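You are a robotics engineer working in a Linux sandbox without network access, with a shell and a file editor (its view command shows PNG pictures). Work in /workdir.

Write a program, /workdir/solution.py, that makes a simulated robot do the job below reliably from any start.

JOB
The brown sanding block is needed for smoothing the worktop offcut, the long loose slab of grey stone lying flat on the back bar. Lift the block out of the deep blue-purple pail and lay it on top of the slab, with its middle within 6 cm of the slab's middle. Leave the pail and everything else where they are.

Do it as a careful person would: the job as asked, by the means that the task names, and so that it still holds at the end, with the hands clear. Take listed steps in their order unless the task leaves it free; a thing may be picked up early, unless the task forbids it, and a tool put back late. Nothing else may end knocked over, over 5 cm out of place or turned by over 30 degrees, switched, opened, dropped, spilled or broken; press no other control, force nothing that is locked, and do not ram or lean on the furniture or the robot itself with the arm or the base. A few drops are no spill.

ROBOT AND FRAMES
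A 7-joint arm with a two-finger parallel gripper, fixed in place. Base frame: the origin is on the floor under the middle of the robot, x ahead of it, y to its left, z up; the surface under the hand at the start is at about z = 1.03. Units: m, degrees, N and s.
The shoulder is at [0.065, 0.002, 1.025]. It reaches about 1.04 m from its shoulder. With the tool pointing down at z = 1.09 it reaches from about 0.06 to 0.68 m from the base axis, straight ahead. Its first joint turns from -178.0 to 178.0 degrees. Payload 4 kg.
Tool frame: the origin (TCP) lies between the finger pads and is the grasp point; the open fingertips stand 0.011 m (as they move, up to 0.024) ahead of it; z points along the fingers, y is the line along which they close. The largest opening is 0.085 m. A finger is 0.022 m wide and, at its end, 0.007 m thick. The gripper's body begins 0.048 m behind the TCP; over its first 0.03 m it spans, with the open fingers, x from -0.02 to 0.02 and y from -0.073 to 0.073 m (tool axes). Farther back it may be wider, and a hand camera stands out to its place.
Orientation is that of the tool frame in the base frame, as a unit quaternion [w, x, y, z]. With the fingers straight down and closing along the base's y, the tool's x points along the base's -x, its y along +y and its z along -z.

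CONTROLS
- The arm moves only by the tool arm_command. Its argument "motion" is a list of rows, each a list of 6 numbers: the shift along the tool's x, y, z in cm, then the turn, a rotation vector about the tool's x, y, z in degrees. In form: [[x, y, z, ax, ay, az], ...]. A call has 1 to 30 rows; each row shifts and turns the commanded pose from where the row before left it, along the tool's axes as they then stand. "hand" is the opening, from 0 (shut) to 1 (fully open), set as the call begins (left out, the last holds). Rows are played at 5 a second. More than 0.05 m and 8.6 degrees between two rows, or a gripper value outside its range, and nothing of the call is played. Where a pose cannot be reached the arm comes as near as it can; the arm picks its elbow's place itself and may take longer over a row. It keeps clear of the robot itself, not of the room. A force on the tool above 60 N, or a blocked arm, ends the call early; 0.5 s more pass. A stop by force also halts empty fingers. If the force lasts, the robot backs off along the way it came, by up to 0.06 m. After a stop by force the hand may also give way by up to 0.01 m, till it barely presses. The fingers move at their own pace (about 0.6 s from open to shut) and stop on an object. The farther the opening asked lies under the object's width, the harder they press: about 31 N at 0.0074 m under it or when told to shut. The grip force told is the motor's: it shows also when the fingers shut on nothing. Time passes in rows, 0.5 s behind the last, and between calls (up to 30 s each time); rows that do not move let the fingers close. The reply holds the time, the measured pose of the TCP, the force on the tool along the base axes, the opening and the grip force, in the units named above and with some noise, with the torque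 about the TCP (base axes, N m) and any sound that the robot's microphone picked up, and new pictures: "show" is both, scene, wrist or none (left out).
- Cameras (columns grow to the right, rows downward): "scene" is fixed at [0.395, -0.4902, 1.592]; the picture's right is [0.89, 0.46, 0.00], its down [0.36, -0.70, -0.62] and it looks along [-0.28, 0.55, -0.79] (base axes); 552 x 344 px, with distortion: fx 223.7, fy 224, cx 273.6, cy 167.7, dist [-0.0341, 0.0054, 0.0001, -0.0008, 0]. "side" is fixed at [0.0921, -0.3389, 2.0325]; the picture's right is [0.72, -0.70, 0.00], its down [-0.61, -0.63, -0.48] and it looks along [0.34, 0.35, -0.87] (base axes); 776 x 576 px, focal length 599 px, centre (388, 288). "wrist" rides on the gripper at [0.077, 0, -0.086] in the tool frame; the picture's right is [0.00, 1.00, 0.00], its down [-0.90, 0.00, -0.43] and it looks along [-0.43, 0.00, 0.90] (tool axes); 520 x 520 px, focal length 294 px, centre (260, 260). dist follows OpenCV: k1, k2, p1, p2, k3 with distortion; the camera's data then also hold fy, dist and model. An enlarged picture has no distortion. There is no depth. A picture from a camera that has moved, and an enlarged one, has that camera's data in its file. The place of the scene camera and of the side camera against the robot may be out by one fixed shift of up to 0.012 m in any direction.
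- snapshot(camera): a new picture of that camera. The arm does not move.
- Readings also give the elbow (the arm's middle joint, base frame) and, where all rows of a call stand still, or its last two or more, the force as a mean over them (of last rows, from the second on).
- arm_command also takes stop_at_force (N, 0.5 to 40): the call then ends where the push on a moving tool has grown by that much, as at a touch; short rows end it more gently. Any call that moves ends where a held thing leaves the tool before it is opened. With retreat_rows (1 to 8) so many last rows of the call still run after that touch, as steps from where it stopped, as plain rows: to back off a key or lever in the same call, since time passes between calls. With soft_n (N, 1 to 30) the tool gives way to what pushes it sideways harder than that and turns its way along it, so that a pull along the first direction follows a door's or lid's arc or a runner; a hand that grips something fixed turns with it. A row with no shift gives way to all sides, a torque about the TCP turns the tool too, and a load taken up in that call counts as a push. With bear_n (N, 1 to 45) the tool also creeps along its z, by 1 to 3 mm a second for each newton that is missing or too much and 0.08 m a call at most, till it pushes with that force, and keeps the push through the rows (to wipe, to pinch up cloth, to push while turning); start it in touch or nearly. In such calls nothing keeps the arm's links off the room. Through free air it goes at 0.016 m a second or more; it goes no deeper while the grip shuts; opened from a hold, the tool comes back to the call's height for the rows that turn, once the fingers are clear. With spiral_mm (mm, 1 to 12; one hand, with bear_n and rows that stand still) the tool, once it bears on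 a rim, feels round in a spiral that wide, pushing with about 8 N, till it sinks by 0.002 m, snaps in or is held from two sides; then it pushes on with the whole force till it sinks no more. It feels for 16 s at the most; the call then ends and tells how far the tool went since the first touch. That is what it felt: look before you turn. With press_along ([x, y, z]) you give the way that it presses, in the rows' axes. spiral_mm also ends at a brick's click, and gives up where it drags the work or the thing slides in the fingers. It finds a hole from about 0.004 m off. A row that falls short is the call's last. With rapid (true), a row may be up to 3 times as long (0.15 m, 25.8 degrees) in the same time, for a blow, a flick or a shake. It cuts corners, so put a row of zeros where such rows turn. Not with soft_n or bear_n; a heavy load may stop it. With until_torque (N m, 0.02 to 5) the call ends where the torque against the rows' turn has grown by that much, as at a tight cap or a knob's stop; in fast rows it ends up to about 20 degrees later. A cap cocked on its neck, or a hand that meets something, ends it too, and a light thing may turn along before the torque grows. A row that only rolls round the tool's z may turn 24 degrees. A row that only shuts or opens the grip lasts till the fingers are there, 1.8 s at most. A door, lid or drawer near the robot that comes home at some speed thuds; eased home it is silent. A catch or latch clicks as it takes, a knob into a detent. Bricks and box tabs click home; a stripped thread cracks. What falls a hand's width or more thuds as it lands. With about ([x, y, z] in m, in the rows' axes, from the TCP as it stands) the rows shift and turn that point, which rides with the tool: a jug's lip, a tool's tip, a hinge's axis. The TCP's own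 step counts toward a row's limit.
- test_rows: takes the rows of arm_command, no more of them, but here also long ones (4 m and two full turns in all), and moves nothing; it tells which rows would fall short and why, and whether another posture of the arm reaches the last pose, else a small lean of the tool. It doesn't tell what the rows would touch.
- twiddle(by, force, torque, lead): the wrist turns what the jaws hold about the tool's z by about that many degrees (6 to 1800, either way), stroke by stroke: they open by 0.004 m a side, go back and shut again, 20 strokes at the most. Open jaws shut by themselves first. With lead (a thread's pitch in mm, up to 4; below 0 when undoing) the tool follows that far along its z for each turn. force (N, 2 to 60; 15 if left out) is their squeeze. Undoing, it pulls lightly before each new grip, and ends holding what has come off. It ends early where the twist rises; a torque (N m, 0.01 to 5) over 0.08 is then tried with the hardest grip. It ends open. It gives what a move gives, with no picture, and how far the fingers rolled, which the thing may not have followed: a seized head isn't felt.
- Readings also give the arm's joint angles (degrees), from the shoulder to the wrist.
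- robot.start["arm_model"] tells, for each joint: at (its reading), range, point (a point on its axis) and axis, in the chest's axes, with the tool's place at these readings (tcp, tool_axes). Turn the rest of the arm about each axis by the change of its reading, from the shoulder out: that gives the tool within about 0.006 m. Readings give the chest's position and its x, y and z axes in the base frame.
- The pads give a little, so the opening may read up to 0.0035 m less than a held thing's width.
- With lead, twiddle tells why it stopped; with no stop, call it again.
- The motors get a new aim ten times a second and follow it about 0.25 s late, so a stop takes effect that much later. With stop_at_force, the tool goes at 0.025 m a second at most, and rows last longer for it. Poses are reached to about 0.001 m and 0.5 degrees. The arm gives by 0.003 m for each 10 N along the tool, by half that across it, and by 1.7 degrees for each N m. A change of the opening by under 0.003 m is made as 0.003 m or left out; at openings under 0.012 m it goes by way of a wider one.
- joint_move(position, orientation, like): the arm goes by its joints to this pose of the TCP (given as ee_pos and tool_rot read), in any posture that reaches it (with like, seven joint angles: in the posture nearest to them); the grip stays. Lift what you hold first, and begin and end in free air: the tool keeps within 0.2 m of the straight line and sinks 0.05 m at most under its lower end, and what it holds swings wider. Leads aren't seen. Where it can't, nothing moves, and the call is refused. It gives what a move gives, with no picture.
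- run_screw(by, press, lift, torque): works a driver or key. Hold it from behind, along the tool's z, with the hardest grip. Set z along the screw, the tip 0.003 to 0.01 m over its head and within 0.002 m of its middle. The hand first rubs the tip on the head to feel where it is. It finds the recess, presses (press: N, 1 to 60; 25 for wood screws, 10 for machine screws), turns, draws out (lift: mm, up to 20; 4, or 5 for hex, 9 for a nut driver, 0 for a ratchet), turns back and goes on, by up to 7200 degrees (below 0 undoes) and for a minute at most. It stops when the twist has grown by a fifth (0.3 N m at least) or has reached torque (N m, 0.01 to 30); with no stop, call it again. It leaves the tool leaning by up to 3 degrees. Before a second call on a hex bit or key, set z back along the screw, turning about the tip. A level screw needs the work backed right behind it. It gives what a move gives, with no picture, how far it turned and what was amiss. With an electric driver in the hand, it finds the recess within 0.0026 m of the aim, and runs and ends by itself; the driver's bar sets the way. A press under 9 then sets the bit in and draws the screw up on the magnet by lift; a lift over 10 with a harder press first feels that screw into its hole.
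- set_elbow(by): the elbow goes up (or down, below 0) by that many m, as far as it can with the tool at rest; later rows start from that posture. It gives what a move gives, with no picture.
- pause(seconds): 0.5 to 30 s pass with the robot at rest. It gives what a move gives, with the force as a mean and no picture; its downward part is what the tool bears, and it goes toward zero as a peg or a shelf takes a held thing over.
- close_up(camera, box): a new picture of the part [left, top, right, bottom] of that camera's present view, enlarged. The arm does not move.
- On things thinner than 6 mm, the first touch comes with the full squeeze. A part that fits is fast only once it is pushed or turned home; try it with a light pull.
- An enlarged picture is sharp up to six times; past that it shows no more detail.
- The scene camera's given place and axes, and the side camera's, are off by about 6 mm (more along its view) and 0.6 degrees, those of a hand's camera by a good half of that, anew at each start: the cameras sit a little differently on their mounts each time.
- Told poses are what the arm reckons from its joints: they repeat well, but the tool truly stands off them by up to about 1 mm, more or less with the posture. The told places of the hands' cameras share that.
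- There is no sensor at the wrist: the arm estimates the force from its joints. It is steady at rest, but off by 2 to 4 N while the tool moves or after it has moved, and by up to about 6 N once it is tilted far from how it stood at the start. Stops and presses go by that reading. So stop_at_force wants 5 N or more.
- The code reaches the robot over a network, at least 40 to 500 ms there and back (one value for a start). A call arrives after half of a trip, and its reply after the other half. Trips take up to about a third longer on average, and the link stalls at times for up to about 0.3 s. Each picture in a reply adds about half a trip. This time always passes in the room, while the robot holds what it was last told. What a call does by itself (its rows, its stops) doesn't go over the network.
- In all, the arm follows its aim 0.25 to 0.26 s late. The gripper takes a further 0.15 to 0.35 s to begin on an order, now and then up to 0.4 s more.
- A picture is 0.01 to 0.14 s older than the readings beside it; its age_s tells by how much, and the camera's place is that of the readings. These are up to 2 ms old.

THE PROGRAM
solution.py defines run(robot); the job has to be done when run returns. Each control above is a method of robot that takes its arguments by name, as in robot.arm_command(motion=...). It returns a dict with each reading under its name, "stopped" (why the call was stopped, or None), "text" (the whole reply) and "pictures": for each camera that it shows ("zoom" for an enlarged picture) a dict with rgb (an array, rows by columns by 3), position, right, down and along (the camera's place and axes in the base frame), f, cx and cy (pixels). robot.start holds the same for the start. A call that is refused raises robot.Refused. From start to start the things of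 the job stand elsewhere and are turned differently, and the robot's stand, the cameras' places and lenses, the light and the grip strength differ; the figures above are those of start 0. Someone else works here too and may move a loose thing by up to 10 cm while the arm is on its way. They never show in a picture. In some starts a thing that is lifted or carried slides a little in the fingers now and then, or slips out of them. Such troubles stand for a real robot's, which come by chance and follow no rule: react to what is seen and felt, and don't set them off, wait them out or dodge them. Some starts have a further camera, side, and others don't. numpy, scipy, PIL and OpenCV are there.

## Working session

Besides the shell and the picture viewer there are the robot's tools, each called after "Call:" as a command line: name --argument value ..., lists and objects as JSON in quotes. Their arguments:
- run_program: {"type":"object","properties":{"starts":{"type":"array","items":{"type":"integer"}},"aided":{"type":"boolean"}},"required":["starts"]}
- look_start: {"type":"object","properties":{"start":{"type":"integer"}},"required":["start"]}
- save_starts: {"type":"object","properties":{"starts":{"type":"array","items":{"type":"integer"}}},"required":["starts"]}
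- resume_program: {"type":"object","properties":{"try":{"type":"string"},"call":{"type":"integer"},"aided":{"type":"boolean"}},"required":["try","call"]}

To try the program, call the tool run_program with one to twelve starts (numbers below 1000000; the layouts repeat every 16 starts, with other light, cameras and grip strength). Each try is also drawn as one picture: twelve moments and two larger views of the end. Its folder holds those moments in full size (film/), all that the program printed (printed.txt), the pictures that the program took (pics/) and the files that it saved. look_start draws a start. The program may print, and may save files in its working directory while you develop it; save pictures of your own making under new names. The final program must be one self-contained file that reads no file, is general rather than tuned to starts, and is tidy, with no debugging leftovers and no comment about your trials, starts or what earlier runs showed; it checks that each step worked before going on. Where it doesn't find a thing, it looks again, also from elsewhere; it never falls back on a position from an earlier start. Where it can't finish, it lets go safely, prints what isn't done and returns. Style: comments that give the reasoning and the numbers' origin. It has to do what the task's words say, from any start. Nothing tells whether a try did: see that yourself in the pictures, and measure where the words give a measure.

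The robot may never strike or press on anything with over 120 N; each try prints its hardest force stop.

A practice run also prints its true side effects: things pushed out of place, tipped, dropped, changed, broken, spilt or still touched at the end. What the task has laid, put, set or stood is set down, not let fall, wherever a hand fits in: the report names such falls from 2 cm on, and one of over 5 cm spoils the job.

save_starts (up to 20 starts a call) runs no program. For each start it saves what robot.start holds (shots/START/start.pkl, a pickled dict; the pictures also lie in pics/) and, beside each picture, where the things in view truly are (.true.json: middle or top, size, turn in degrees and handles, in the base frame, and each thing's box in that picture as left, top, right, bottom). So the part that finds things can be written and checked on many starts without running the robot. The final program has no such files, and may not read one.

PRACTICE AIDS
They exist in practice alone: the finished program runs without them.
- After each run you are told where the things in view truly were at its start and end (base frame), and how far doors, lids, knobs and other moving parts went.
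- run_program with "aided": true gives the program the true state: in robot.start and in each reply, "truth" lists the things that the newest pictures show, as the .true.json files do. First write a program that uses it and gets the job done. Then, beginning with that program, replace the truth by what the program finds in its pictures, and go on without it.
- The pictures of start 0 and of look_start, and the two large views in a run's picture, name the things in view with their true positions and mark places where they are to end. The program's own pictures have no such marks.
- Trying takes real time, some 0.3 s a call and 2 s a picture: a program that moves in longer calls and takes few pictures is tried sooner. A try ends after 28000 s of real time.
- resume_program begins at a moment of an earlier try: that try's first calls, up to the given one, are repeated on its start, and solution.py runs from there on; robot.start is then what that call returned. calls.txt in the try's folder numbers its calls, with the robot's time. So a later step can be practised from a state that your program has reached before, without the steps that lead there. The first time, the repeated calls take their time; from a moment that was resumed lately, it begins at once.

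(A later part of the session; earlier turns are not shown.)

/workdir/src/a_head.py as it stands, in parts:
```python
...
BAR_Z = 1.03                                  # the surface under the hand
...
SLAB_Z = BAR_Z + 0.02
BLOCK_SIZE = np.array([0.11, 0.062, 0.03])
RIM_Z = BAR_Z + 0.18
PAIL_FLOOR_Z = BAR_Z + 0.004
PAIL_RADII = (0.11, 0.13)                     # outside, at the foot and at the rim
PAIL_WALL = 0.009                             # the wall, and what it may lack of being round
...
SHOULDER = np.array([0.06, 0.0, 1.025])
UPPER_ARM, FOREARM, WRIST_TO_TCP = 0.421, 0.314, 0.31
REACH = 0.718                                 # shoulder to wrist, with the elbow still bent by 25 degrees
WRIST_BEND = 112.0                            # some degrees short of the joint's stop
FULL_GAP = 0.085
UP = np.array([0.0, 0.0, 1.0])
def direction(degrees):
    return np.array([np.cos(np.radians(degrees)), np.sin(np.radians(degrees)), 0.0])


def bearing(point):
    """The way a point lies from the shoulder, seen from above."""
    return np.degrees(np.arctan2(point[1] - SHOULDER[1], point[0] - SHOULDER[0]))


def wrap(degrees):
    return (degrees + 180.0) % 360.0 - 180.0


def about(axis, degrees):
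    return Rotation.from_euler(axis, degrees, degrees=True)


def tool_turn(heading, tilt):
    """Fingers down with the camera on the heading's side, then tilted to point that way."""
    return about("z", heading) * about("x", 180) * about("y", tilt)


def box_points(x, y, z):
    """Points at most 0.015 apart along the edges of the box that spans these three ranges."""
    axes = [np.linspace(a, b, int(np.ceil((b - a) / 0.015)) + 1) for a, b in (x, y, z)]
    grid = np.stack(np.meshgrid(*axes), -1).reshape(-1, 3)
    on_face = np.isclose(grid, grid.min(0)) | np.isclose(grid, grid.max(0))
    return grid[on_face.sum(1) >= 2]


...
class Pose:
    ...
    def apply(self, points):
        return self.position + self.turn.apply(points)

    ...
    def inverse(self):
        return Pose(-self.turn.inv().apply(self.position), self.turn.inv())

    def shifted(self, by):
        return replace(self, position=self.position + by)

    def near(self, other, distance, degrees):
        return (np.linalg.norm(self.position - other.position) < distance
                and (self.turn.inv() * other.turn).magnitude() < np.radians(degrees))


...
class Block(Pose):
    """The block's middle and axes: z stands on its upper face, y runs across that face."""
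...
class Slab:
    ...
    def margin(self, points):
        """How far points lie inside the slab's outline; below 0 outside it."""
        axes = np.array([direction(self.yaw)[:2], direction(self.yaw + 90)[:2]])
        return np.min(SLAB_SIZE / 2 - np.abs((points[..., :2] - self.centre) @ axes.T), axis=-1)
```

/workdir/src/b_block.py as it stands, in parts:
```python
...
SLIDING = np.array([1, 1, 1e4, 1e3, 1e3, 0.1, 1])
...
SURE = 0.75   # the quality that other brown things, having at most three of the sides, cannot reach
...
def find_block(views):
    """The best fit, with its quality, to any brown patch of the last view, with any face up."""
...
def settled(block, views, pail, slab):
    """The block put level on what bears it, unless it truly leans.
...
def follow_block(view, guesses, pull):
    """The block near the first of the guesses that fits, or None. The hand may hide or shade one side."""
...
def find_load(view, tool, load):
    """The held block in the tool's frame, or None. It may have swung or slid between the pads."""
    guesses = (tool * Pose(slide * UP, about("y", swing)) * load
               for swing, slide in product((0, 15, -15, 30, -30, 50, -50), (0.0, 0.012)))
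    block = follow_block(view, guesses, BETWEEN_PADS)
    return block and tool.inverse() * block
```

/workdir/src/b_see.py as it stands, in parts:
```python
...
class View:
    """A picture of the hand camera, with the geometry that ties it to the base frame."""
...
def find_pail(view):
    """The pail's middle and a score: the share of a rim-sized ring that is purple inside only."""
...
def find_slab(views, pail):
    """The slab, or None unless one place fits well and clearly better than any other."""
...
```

```bash
cd /workdir && cat > src/c_plan.py <<'EOF'


# ---------------------------------------------------------------- planning

MARGIN = 0.03    # room kept on free ways: the pail's place is good to 0.01, and a held block may sag
HIGH_Z = 1.30    # a joint move may sink by 0.05; from here the fingertips still clear the rim


def posture(pose):
    """The wrist's distance from the shoulder, and about the joint angles of the elbow-up posture."""
    fingers, across = pose.turn.apply([[0.0, 0.0, 1.0], [0.0, 1.0, 0.0]])
    wrist = pose.position - WRIST_TO_TCP * fingers - SHOULDER
    span = np.linalg.norm(wrist)
    swing = bearing(wrist + SHOULDER)
    elbow = np.arccos(np.clip((span**2 - UPPER_ARM**2 - FOREARM**2) / (2 * UPPER_ARM * FOREARM), -1, 1))
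    upper = np.arccos(wrist[2] / span) - np.arctan2(FOREARM * np.sin(elbow), UPPER_ARM + FOREARM * np.cos(elbow))
    forearm = np.sin(upper + elbow) * direction(swing) + np.cos(upper + elbow) * UP
    bend = np.degrees(np.arccos(np.clip(forearm @ fingers, -1, 1)))
    roll = wrap(np.degrees(np.arctan2(across[0], -across[1])) - swing)
    return span, np.array([swing, np.degrees(upper), 0.0, np.degrees(elbow), 0.0, bend, roll])


def in_reach(pose):
    span, joints = posture(pose)
    return span <= REACH and joints[5] <= WRIST_BEND


def leaned(pose, degrees):
    """The pose with the fingers pointing further outward, which brings the wrist nearer and lower."""
    lean = Rotation.from_rotvec(np.radians(degrees) * direction(bearing(pose.position) - 90))
    return Pose(pose.position, lean * pose.turn)


def within_reach(pose):
    return next((p for p in (leaned(pose, degrees) for degrees in range(45)) if in_reach(p)), pose)


def eye_pose(place):
    """A high pose that has the place a little above the picture's middle, clear of the fingers."""
    for tilt in range(25, 61, 5):
        # At a tilt of 25 the camera looks straight down, from 0.03 ahead of the TCP and 0.36 over the bar.
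        back = 0.03 + 0.36 * np.tan(np.radians(tilt - 20))
        pose = Pose(np.r_[place[:2], HIGH_Z] - back * direction(bearing(place)), tool_turn(bearing(place), tilt))
        if in_reach(pose):
            break
    return pose


def tube_points(radius, z):
    return np.array([radius * direction(a) + h * UP for a in range(0, 360, 30) for h in np.arange(*z, 0.015)])


# What stands behind the fingers, in the tool's frame.
WRIST_POINTS = np.vstack([
    box_points((0.058, 0.106), (-0.022, 0.022), (-0.116, -0.077)),    # hand camera
    box_points((0.04, 0.08), (-0.047, 0.047), (-0.185, -0.135)),      # the housing above it
    box_points((-0.06, -0.035), (-0.02, 0.02), (-0.135, -0.085)),     # the box on the other side
    tube_points(0.042, (-0.24, -0.075)),                              # the gripper's body
    tube_points(0.06, (-0.37, -0.24)),                                # the arm's last links
])


def tip_length(gap):
    """How far the fingertips stand ahead of the TCP: they advance on an arc as they close."""
    return np.interp(gap, (0.0, 0.03, 0.062, 0.074, FULL_GAP), (0.024, 0.023, 0.0185, 0.015, 0.011))


def hand_points(gap):
    """Points on the outline of the hand, in the tool's frame, with the jaws this far apart."""
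    pad, tip = gap / 2, tip_length(gap)
    # Half width, y and z along one finger: the pad's tip, up its back, the knuckle, the link's root.
    corners = np.array([[0.011, pad, tip], [0.011, pad + 0.008, tip], [0.011, pad + 0.009, tip - 0.026],
                        [0.019, pad + 0.031, tip - 0.048], [0.019, 0.069, -0.09]])
    finger = np.vstack([np.linspace(a, b, 4) for a, b in zip(corners, corners[1:])])
    return np.vstack([finger * [x, y, 1] for x in (-1, 1) for y in (-1, 1)] + [WRIST_POINTS])


def in_pail(point, pail):
    return np.linalg.norm(point[:2] - pail) < PAIL_RADII[1] - PAIL_WALL


def pail_room(points, pail, inside):
    """The least distance of points from the pail, for points that belong inside or outside it."""
    radial = np.linalg.norm(points[..., :2] - pail, axis=-1)
    wall = np.interp(points[..., 2], (BAR_Z, RIM_Z), PAIL_RADII)
    gap = wall - PAIL_WALL - radial if inside else radial - wall
    over = np.maximum(points[..., 2] - RIM_Z, 0.0)
    return np.where(gap > 0, np.hypot(gap, over), np.where(over > 0, over, gap)).min(-1)


def free_room(points, pail):
    """How far points keep off the pail, and over the height of the slab."""
    return min(pail_room(points, pail, inside=False), points[:, 2].min() - SLAB_Z)


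SIDESTEPS = np.array([[x, y, 0.0] for x, y in product(np.linspace(-0.012, 0.012, 7), repeat=2)])


def way_up(start, shape, pail, rise=0.0):
    """Poses that raise a shape (tool frame) into free air, by rise at least, edging away from the pail's wall."""
    inside = in_pail(start.position, pail)
    across = start.turn.apply([0.0, 1.0, 0.0])
    # Till the pads are past the block they move in their own plane only.
    way = [start, start.shifted(0.035 * (UP - across[2] * across))]
    while way[-1].position[2] < start.position[2] + rise or free_room(way[-1].apply(shape), pail) < MARGIN:
        pose = within_reach(way[-1].shifted(0.02 * UP))
        room = pail_room(pose.apply(shape) + SIDESTEPS[:, None], pail, inside)
        best = np.argmax(np.minimum(room, MARGIN + 0.005) - 0.2 * np.linalg.norm(SIDESTEPS, axis=1))
        way.append(within_reach(pose.shifted(SIDESTEPS[best])))
    return way


def way_over(start, end, shape, pail, low=False):
    """Poses on the straight line between two in free air, raised where the pail is in the way.

    With low, it comes down as soon as there is room, so that a load is not high for long.
    """
    spin = (start.turn.inv() * end.turn).as_rotvec()
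    count = 1 + int(max(np.linalg.norm(end.position - start.position) / 0.025, np.linalg.norm(spin) / np.radians(6)))
    way = [Pose(start.position + share * (end.position - start.position), start.turn * Rotation.from_rotvec(share * spin))
           for share in np.linspace(0, 1, count + 1)]

    def at(pose, z):
        return within_reach(Pose(np.r_[pose.position[:2], z], pose.turn))

    heights = np.array([end.position[2] if low else pose.position[2] for pose in way])
    for index, pose in enumerate(way):
        while free_room(at(pose, heights[index]).apply(shape), pail) < MARGIN - 0.005:
            heights[index] += 0.01
    if low:
        # A height is kept for one pose more on either side, and given up on a steep slope.
        apart = np.abs(np.subtract.outer(range(count + 1), range(count + 1)))
        heights = np.max(heights - 0.05 * np.maximum(apart - 1, 0), axis=1)
    return [at(pose, z) for pose, z in zip(way[1:], heights[1:])] + [end]


def rest_pose(load, spot):
    """The tool's pose with its load on the slab at this spot, lengthwise from the shoulder.

    A block that stood on an edge is set down at 40 degrees: it tips over from 26 on.
    """
    block = Block(np.r_[spot, SLAB_Z], about("z", bearing(spot)) * about("x", 40 * load.on_edge), load.size)
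    depth = np.abs(block.turn.as_matrix()[2]) @ load.size / 2
    return block.shifted(depth * UP) * load.inverse()


def reaches(load, spot):
    return in_reach(rest_pose(load, spot).shifted(MARGIN * UP))


def plan_spot(load, slab):
    """The slab's middle, or, if this grip doesn't reach so far, a spot toward it and well off the edges."""
    if reaches(load, slab.centre):
        return slab.centre
    spots = [slab.centre + x * direction(slab.yaw)[:2] + y * direction(slab.yaw + 90)[:2]
             for x, y in product(np.linspace(-0.08, 0.08, 9), np.linspace(-0.32, 0.32, 33))]
    spots.sort(key=lambda spot: np.linalg.norm(spot - slab.centre) - slab.margin(spot))
    return next((spot for spot in spots if reaches(load, spot)), None)


@dataclass
class Grasp:
    pose: Pose      # of the tool
    gap: float      # between the jaws, on the way in
    load: Block     # the block in the tool's frame, once the pads have squared it
    merit: float    # in m of room


def try_grasp(block, pail, slab, tilt, roll, along, gap):
    """The grasp across the block with this slant of the hand, as deep as the ground allows, or None."""
    width, height = block.size[1:]
    turn = about("x", roll) * tool_turn(0, tilt)
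    pose = block * Pose(np.array([along, 0.0, height / 2 - 0.015]), turn)
    hand = np.vstack([HANDS[gap], HANDS[width]])
    points = pose.apply(hand)
    inside = in_pail(block.position, pail)
    # The slab's edge is known to 0.015. Beside it, the pads take only what stands higher than it.
    ground = np.where(slab.margin(points) > -0.015, SLAB_Z + 0.002, PAIL_FLOOR_Z + 0.003 * inside)
    pose = pose.shifted(max(0.0, np.max(ground - points[:, 2])) * block.turn.apply(UP))
    tips = (block.inverse() * pose).apply([[0.0, y, tip_length(width)] for y in (-width / 2, width / 2)])
    bite = height / 2 - tips[:, 2].max()
    load = Pose(np.zeros(3), tool_turn(0, tilt).inv()) * Block(-(block.inverse() * pose).position, Rotation.identity(), block.size)
    palm_room = 0.048 + load.position[2] - np.abs(load.turn.as_matrix()[2]) @ block.size / 2
    fingers, wrist_roll = pose.turn.apply(UP), abs(posture(pose)[1][6])
    # A strong slant is easy for the wrist only away from the shoulder.
    awkward = fingers[2] > -0.87 and abs(wrap(np.degrees(np.arctan2(fingers[1], fingers[0])) - bearing(pose.position))) > 45
    if bite < 0.004 or palm_room < 0.008 or wrist_roll > 160 or awkward or not in_reach(pose.shifted(0.02 * UP)):
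        return None
    # Room and a deep bite count most, then reaching the goal in one go. The rest prefers
    # a grip at the middle, wide open, square to the block and tilted as the wrist likes it.
    merit = (min(pail_room(pose.apply(hand), pail, inside), 0.025) + 0.5 * min(bite, 0.02)
             + 0.005 * (not block.on_edge and reaches(load, slab.centre))
             - 0.05 * abs(along) - 0.003 * (gap < FULL_GAP) - 3e-4 * abs(roll) - 2e-5 * abs(tilt - 10) - 1e-5 * wrist_roll)
    return Grasp(pose, gap, load, merit)


def plan_grasp(block, pail, slab, failed):
    """The best grasp that is unlike the failed ones and has a way in past the pail, or None."""
    grasps = [try_grasp(block * Block(np.zeros(3), about("z", half_turn), block.size), pail, slab,
                        tilt, roll, share * block.size[0], gap)
              for half_turn, tilt, roll, share, gap in product(
                  (0, 180), (-15, -7, 0, 6, 12, 18, 25, 32, 40, 48, 55), (0, -8, 8, -15, 15),
                  (0.0, -0.11, 0.11, -0.23, 0.23), (FULL_GAP, NARROW_GAPS[block.size[1]]))]
    grasps = [replace(grasp, merit=grasp.merit - 0.004 * sum(grasp.pose.near(pose, 0.015, 12) for pose in failed))
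              for grasp in grasps if grasp]
    best, best_merit = None, -np.inf
    for grasp in sorted(grasps, key=lambda grasp: -grasp.merit)[:12]:
        hand = HANDS[grasp.gap]
        room = min(pail_room(pose.apply(hand), pail, in_pail(block.position, pail))
                   for pose in way_up(grasp.pose, hand, pail))
        merit = grasp.merit + min(room, 0.025)
        if room > -0.003 and merit > best_merit:
            best, best_merit = grasp, merit
    return best


# The narrow opening leaves 0.006 on either side of the block, twice the camera's error.
NARROW_GAPS = {width: width + 0.012 for width in BLOCK_SIZE[1:]}
HANDS = {gap: hand_points(gap) for gap in (FULL_GAP, *NARROW_GAPS, *NARROW_GAPS.values())}
EOF
cat > src/d_job.py <<'EOF'


# ---------------------------------------------------------------- acting

class Arm:
    """Moves the tool along poses of the base frame, and keeps the newest readings."""

    def __init__(self, robot):
        self.robot = robot
        self.reply = robot.start

    @property
    def pose(self):
        w, x, y, z = self.reply["tool_rot"]
        return Pose(np.array(self.reply["ee_pos"]), Rotation.from_quat([x, y, z, w]))

    @property
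    def gap(self):
        return self.reply["finger_gap"]

    def follow(self, way, step=0.03, **options):
        """Go through the poses in rows of at most step and 6 degrees. True if it got to the last one."""
        rows = []
        for start, end in zip([self.pose] + way, way):
            shift, spin = end.position - start.position, (start.turn.inv() * end.turn).as_rotvec()
            count = 1 + int(max(np.linalg.norm(shift) / step, np.linalg.norm(spin) / np.radians(6.1)))
            for index in range(count):
                axes = start.turn * Rotation.from_rotvec(spin * index / count)
                rows.append((np.r_[100 * axes.inv().apply(shift), np.degrees(spin)] / count).tolist())
        for first in range(0, len(rows), 30):
            self.reply = self.robot.arm_command(motion=rows[first:first + 30], **options)
            if self.reply["stopped"]:
                return False
        return self.pose.near(way[-1], 0.012, 4)

    def swing(self, pose):
        """Go between two high poses: by the joints, which also sets the elbow right, or else straight."""
        x, y, z, w = pose.turn.as_quat().tolist()
        try:
            self.reply = self.robot.joint_move(position=pose.position.tolist(), orientation=[w, x, y, z],
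                                               like=posture(pose)[1].tolist())
        except self.robot.Refused:
            self.follow([pose])

    def set_gap(self, gap):
        self.reply = self.robot.arm_command(motion=[[0.0] * 6], hand=float(min(gap / FULL_GAP, 1.0)))

    def holds(self, load):
        """The pads give by 0.0035 at most, and empty jaws shut on through."""
        return abs(self.gap - load.size[1]) < 0.006 and self.reply["gripper_force"] > 5

    def look(self, holding=False):
        return View(self.robot.snapshot(camera="wrist")["pictures"]["wrist"], holding)


# Where the survey looks from: bearing, distance from the shoulder's axis, height and tilt.
# The first four cover the bar as far as the arm reaches; the others are for looking again.
STANDS = [Pose(np.r_[SHOULDER[:2], z] + distance * direction(heading), tool_turn(heading, tilt))
          for heading, distance, z, tilt in (
              (15, 0.30, 1.43, 35), (55, 0.50, 1.38, 35), (60, 0.62, 1.38, 52), (-25, 0.30, 1.43, 35),
              (-30, 0.50, 1.36, 25), (5, 0.55, 1.36, 30), (35, 0.58, 1.36, 40), (80, 0.55, 1.38, 45))]
PAIL_SEEN = 0.35    # a rim in view scores about 0.5 or more, anything else under 0.25
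CLOSE_ENOUGH = 0.025   # the job's 0.06, less 0.02 for the error in the slab's place and 0.015 for the block's
ROUNDS = 12


class Job:
    def __init__(self, robot):
        self.arm = Arm(robot)
        self.pail = self.slab = None
        self.failed = []   # tool poses at which a grasp came to nothing

    def do(self):
        """Work in rounds till the block is seen in its place. Gives what is left undone, or None."""
        start = self.arm.pose
        # The wrist can't bend enough to rise with the fingers straight down.
        self.arm.follow([leaned(Pose(np.r_[start.position[:2], HIGH_Z + 0.03], start.turn), 25)], hand=1.0)
        laid, undone = False, None
        for _ in range(ROUNDS):
            views = self.survey()
            if not views:
                undone = "the pail and the slab were not both found"
                continue
            block = self.search(views)
            if not block:
                undone = "the block was not found"
                continue
            off = np.linalg.norm(block.position[:2] - self.slab.centre)
            if laid and off < CLOSE_ENOUGH and block.slant < 1 and not block.on_edge:
                print(f"Done: the block lies on the slab, {100 * off:.1f} cm from its middle.")
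                return None
            undone = f"the block was last seen {100 * off:.0f} cm from the slab's middle and could not be laid there"
            load = self.pick(block)
            laid = bool(load) and self.lay(load)
            self.withdraw()
        return undone

    def survey(self):
        """Find pail and slab. Gives the pictures, or None if no number of them would do."""
        views, sightings = [], []
        for stand in STANDS:
            self.arm.swing(stand)
            views.append(self.arm.look())
            sightings.append(find_pail(views[-1]))
            pail, score = max(sightings, key=lambda sighting: sighting[1])
            slab = len(views) >= 4 and score > PAIL_SEEN and find_slab(views, pail)
            if slab:
                self.pail, self.slab = pail, slab
                return views
        return None

    def search(self, views):
        """Find the block: where the survey showed something like it, or else in and round the pail and along the slab."""
        likely = sorted((find_block([view]) for view in views), key=lambda fit: -fit[1])
        places = [block.position[:2] for block, quality in likely if quality > 0.5]
        places += [self.pail] + [self.pail + 0.17 * direction(a)[:2] for a in (90, 180, 0, -90)]
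        places += [self.slab.centre + y * direction(self.slab.yaw + 90)[:2] for y in (-0.3, 0.0, 0.3)]
        return next(filter(None, map(self.locate, places)), None)

    def locate(self, place):
        """The block near this place, from two close views that are 0.08 or so apart, or None."""
        views = []
        for side, back in ((0.05, 0.0), (-0.03, 0.0), (0.0, 0.08), (0.0, -0.06)):
            # Beside the pail, the views are taken from further out, to see under its flaring wall.
            away = place - self.pail
            outward = 0.0 if in_pail(place, self.pail) else np.interp(np.linalg.norm(away), (0.16, 0.24), (0.35, 0.0))
            offset = side * direction(bearing(place) + 90) - back * direction(bearing(place))
            eye = eye_pose(place + outward * away + offset[:2])
            if views:
                self.arm.follow([eye])
            else:
                self.arm.swing(eye)
            views.append(self.arm.look())
            pail, score = find_pail(views[-1])
            if score > PAIL_SEEN:
                self.pail = pail
            block, quality = find_block(views[-2:])
            if len(views) > 1 and quality >= SURE:
                return settled(block, views[-2:], self.pail, self.slab)
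            if quality > 0.5:
                place = block.position[:2]
            elif len(views) > 1 and quality < 0.25:
                break
        return None

    def pick(self, block):
        """Close the jaws on the block. Gives it in the tool's frame, or None with the jaws open."""
        grasp = plan_grasp(block, self.pail, self.slab, self.failed)
        if not grasp:
            return None
        self.failed.append(grasp.pose)
        hand = HANDS[grasp.gap]
        way = way_up(grasp.pose, hand, self.pail, rise=0.09)[::-1]
        if not self.arm.follow(way_over(self.arm.pose, way[0], hand, self.pail), hand=float(grasp.gap / FULL_GAP)):
            return None
        # Things may be moved meanwhile, so it goes down by feel and checks the block's place on the way.
        for leg in (way[:1], way[1:-2]):
            seen = self.arm.follow(leg, stop_at_force=8) and follow_block(self.arm.look(), [block], SLIDING)
            if not seen or not seen.near(block, 0.012, 8):
                return None
        correction = seen * block.inverse()
        self.arm.follow([correction * pose for pose in way[-2:]], step=0.004, stop_at_force=7)
        if not self.arm.pose.near(correction * grasp.pose, 0.004, 4):
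            return None
        self.arm.set_gap(0.0)
        if not self.arm.holds(grasp.load):
            self.arm.set_gap(grasp.gap)
            return None
        self.failed.pop()
        return grasp.load

    def lay(self, load):
        """Carry the held block to the slab and let go of it there. True if it was set down flat."""
        load = self.carry(load)
        if not load:
            return False
        touched = self.lower(load)
        self.arm.set_gap(NARROW_GAPS[load.size[1]] if load.on_edge else FULL_GAP)
        return touched and not load.on_edge

    def carry(self, load):
        """Bring the block to just over its spot. Gives it as it then sits in the jaws, or None if it slipped out."""
        for _ in range(8):
            shape = np.vstack([HANDS[load.size[1]], load.points])
            spot = plan_spot(load, self.slab)
            if spot is None:
                break
            tool, goal = self.arm.pose, rest_pose(load, spot)
            goal = goal.shifted((SLAB_Z + MARGIN - goal.apply(shape)[:, 2].min()) * UP)
            if tool.near(goal, 0.012, 4):
                break
            if free_room(tool.apply(shape), self.pail) < MARGIN / 2:
                self.arm.follow(way_up(tool, shape, self.pail)[1:], step=0.021)
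            else:
                self.arm.follow(way_over(tool, goal, shape, self.pail, low=True))
            if not self.arm.holds(load):
                return None
            load = find_load(self.arm.look(holding=True), self.arm.pose, load) or load
        return load

    def lower(self, load):
        """Go down at 0.01 a second till the block bears on something. True if that is the slab."""
        def height():
            return (self.arm.pose * load).points[:, 2].min() - SLAB_Z

        bottom = self.arm.pose.shifted((BAR_Z - 0.01 - SLAB_Z - height()) * UP)
        # The force reading wanders by up to 4 N, so a stop well above the slab is put to the test again.
        for _ in range(3):
            self.arm.follow([bottom], step=0.002, stop_at_force=6)
            if height() < 0.006 or not self.arm.holds(load):
                break
        return self.arm.holds(load) and abs(height()) < 0.01

    def withdraw(self):
        """Take the empty hand up and out to a high pose, and open it."""
        start, hand = self.arm.pose, hand_points(self.arm.gap)
        way = way_up(start, hand, self.pail, rise=0.09) if start.position[2] < RIM_Z + 0.04 else [start]
        self.arm.follow(way + way_over(way[-1], eye_pose(start.position), hand, self.pail))
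        self.arm.set_gap(FULL_GAP)


def run(robot):
    undone = Job(robot).do()
    if undone:
        print(f"Not done: {undone}.")
EOF
cat > src/spy.py <<'EOF'


# ---- development only
import time as _time, json as _json
np.set_printoptions(precision=3, suppress=True, linewidth=200)
def _fmt(x):
    if isinstance(x, Block): 
        a=x.turn.apply([1,0,0]); return f"Block({x.position} yaw {np.degrees(np.arctan2(a[1],a[0])):.0f} slant {x.slant:.1f} h {x.size[2]})"
    if isinstance(x, Pose): return f"Pose({x.position} z {x.turn.apply(UP)} x {x.turn.apply([1,0,0])})"
    if isinstance(x, Grasp): return f"Grasp({_fmt(x.pose)} gap {x.gap} merit {x.merit:.4f} load {_fmt(x.load)})"
    if isinstance(x, (tuple, list)): return "["+", ".join(_fmt(y) for y in x)+"]"
    if isinstance(x, float): return f"{x:.3f}"
    if isinstance(x, View): return "view"
    return str(x)
def _spy(owner, name):
    f = owner[name] if isinstance(owner, dict) else getattr(owner, name)
    def g(*a, **k):
        t=_time.process_time(); r = f(*a, **k); print(f"   {name} -> {_fmt(r)} ({_time.process_time()-t:.1f}s)"); return r
    if isinstance(owner, dict): owner[name]=g
    else: setattr(owner, name, g)
for _n in ("find_pail","find_slab","find_block","settled","follow_block","plan_grasp","plan_spot"): _spy(globals(), _n)
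for _n in ("pick","carry","lower","lay"): _spy(Job, _n)
class _Robot:
    def __init__(s, r): s.r=r; s.start=r.start; s.Refused=r.Refused; s.n=0; s.T={t['name']:t for t in r.start.get('truth',[])}; s.log={}
    def __getattr__(s, name):
        def call(**k):
            try: r=getattr(s.r,name)(**k)
            except s.Refused as e:
                print("REFUSED", name, e, k.get('position'), k.get('like')); raise
            s.n+=1
            if 'ee_pos' in r:
                print(s.n, name, len(k.get('motion',[])), {a:b for a,b in k.items() if a in ('hand','stop_at_force')}, 't',r['time'], r['ee_pos'], np.round(r['joint angles']).astype(int), 'F',r['contact_force'], 'gap',r['finger_gap'], r['gripper_force'], ('STOP '+r['stopped'][:75]) if r['stopped'] else '')
            else:
                new={t['name']:t for t in r.get('truth',[])}; s.T.update(new); s.log[s.n]=dict(s.T)
                if new: _json.dump(s.log,open('log.json','w'))
                print(s.n, name, ' '.join(f"{n.split()[-1]} {t['centre']} {t['yaw']} {t['tilt']}" for n,t in new.items() if 'tape' not in n))
            return r
        return call
_run = run
def run(robot): _run(_Robot(robot))
EOF
cat > build.sh <<'EOF'
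#!/bin/bash
cd /workdir/src
cat a_head.py b_see.py b_block.py c_plan.py d_job.py "$@" > ../solution.py
EOF
chmod +x build.sh; ./build.sh spy.py
cat > t_plan.py <<'EOF'
exec(open('solution.py').read())
import time
for c,s,yaw in (((.459,-.33),(.504,.295),3),((.59,-.064),(.548,.703),5),((.59,-.24),(.63,.36),0)):
    pail=np.array(c); slab=Slab(np.array(s),yaw)
    b=Block(np.r_[c,1.049],about('z',0),BLOCK_SIZE)
    g=plan_grasp(b,pail,slab,[])
    shape=np.vstack([HANDS[0.062],g.load.points])
    print(_fmt(g.pose*g.load))
    w=way_up(g.pose,shape,pail); print([ _fmt(p) for p in w[-2:]])
    spot=plan_spot(g.load,slab); goal=rest_pose(g.load,spot).shifted(MARGIN*UP)
    t=time.time(); w2=way_over(w[-1],goal,shape,pail,True); print(time.time()-t); print(np.array([np.r_[p.position,np.degrees(np.arccos(-p.turn.apply(UP)[2]))] for p in w2]).T)
    b=Block(np.r_[spot,1.065],about('z',bearing(spot)),BLOCK_SIZE); g=plan_grasp(b,pail,slab,[]); plan_spot(g.load,slab)
EOF
python3 t_plan.py
```

```text
   plan_grasp -> Grasp(Pose([ 0.447 -0.33   1.057] z [ 0.105 -0.    -0.995] x [0.995 0.    0.105]) gap 0.085 merit 0.0389 load Block([ 0.011 -0.     0.009] yaw -0 slant 174.0 h 0.03)) (0.4s)
Block([ 0.459 -0.33   1.049] yaw 0 slant 0.0 h 0.03)
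['Pose([ 0.447 -0.33   1.252] z [ 0.157 -0.045 -0.987] x [0.988 0.006 0.157])', 'Pose([ 0.447 -0.33   1.272] z [ 0.196 -0.078 -0.977] x [0.981 0.012 0.196])']
   plan_spot -> [0.504 0.295] (0.0s)
0.013375282287597656
[[ 0.449  0.451  0.452  0.454  0.456  0.458  0.46   0.461  0.463  0.465  0.467  0.469  0.47   0.472  0.474  0.476  0.478  0.479  0.481  0.483  0.485  0.487  0.488  0.49   0.492  0.494  0.494]
 [-0.306 -0.282 -0.259 -0.235 -0.211 -0.187 -0.164 -0.14  -0.116 -0.092 -0.068 -0.045 -0.021  0.003  0.027  0.05   0.074  0.098  0.122  0.146  0.169  0.193  0.217  0.241  0.265  0.288  0.288]
 [ 1.273  1.273  1.273  1.273  1.273  1.263  1.263  1.263  1.253  1.203  1.153  1.103  1.103  1.103  1.103  1.103  1.103  1.103  1.103  1.103  1.103  1.103  1.103  1.103  1.103  1.103  1.103]
 [11.927 11.654 11.383 11.111 10.841 10.572 10.304 10.038  9.774  9.512  9.252  8.995  8.742  8.492  8.246  8.005  7.769  7.539  7.315  7.099  6.89   6.691  6.501  6.322  6.154  6.     6.   ]]
   plan_grasp -> Grasp(Pose([0.504 0.295 1.072] z [ 0.173  0.115 -0.978] x [0.815 0.541 0.208]) gap 0.085 merit 0.0400 load Block([-0.002 -0.     0.007] yaw -0 slant 168.0 h 0.03)) (0.3s)
   plan_spot -> [0.504 0.295] (0.0s)
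   plan_grasp -> Grasp(Pose([ 0.578 -0.064  1.057] z [ 0.105 -0.    -0.995] x [0.995 0.    0.105]) gap 0.085 merit 0.0342 load Block([ 0.011 -0.     0.009] yaw -0 slant 174.0 h 0.03)) (0.4s)
Block([ 0.59  -0.064  1.049] yaw 0 slant 0.0 h 0.03)
['Pose([ 0.578 -0.064  1.252] z [ 0.173 -0.008 -0.985] x [0.985 0.001 0.173])', 'Pose([ 0.578 -0.064  1.272] z [ 0.224 -0.015 -0.974] x [0.975 0.002 0.224])']
   plan_spot -> [0.531 0.441] (0.0s)
0.012521743774414062
[[ 0.575  0.573  0.57   0.568  0.565  0.563  0.56   0.558  0.555  0.552  0.55   0.547  0.545  0.542  0.54   0.537  0.535  0.532  0.53   0.527  0.525  0.522  0.522]
 [-0.041 -0.019  0.004  0.026  0.049  0.071  0.094  0.116  0.139  0.162  0.184  0.207  0.229  0.252  0.274  0.297  0.319  0.342  0.365  0.387  0.41   0.432  0.432]
 [ 1.273  1.273  1.273  1.263  1.263  1.263  1.263  1.263  1.253  1.213  1.163  1.113  1.103  1.103  1.103  1.103  1.103  1.103  1.103  1.103  1.103  1.103  1.103]
 [12.665 12.352 12.036 11.718 11.399 11.077 10.755 10.431 10.106  9.78   9.455  9.129  8.804  8.48   8.157  7.836  7.518  7.204  6.894  6.589  6.29   6.     6.   ]]
   plan_grasp -> Grasp(Pose([0.522 0.432 1.073] z [ 0.469  0.439 -0.766] x [0.559 0.523 0.643]) gap 0.085 merit 0.0388 load Block([ 0.004 -0.     0.014] yaw 0 slant 140.0 h 0.03)) (0.3s)
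   plan_spot -> [0.548 0.703] (0.0s)
   plan_grasp -> Grasp(Pose([ 0.615 -0.24   1.058] z [ 0.423 -0.    -0.906] x [0.906 0.    0.423]) gap 0.085 merit 0.0381 load Block([-0.027 -0.    -0.002] yaw 0 slant 155.0 h 0.03)) (0.4s)
Block([ 0.59  -0.24   1.049] yaw 0 slant 0.0 h 0.03)
['Pose([ 0.615 -0.24   1.253] z [ 0.423 -0.    -0.906] x [0.906 0.    0.423])', 'Pose([ 0.615 -0.24   1.273] z [ 0.437 -0.006 -0.899] x [0.899 0.003 0.437])']
   plan_spot -> [0.63 0.36] (0.0s)
0.012682437896728516
[[ 0.617  0.618  0.619  0.621  0.622  0.624  0.625  0.626  0.628  0.629  0.631  0.632  0.633  0.635  0.636  0.638  0.639  0.64   0.642  0.643  0.644  0.646  0.647  0.649  0.65   0.651  0.651]
 [-0.216 -0.193 -0.169 -0.146 -0.122 -0.098 -0.075 -0.051 -0.028 -0.004  0.02   0.043  0.067  0.09   0.114  0.138  0.161  0.185  0.208  0.232  0.256  0.279  0.303  0.326  0.35   0.374  0.374]
 [ 1.264  1.264  1.264  1.264  1.264  1.264  1.264  1.264  1.254  1.214  1.164  1.114  1.104  1.104  1.104  1.104  1.104  1.104  1.104  1.104  1.104  1.104  1.104  1.104  1.104  1.104  1.104]
 [25.882 25.844 25.805 25.767 25.729 25.691 25.653 25.616 25.578 25.541 25.505 25.468 25.432 25.396 25.361 25.326 25.291 25.257 25.223 25.19  25.157 25.125 25.093 25.061 25.03  25.    25.   ]]
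   plan_grasp -> Grasp(Pose([0.63  0.36  1.073] z [ 0.261  0.165 -0.951] x [0.804 0.508 0.309]) gap 0.085 merit 0.0398 load Block([-0.002 -0.     0.008] yaw 0 slant 162.0 h 0.03)) (0.3s)
   plan_spot -> [0.63 0.36] (0.0s)
```

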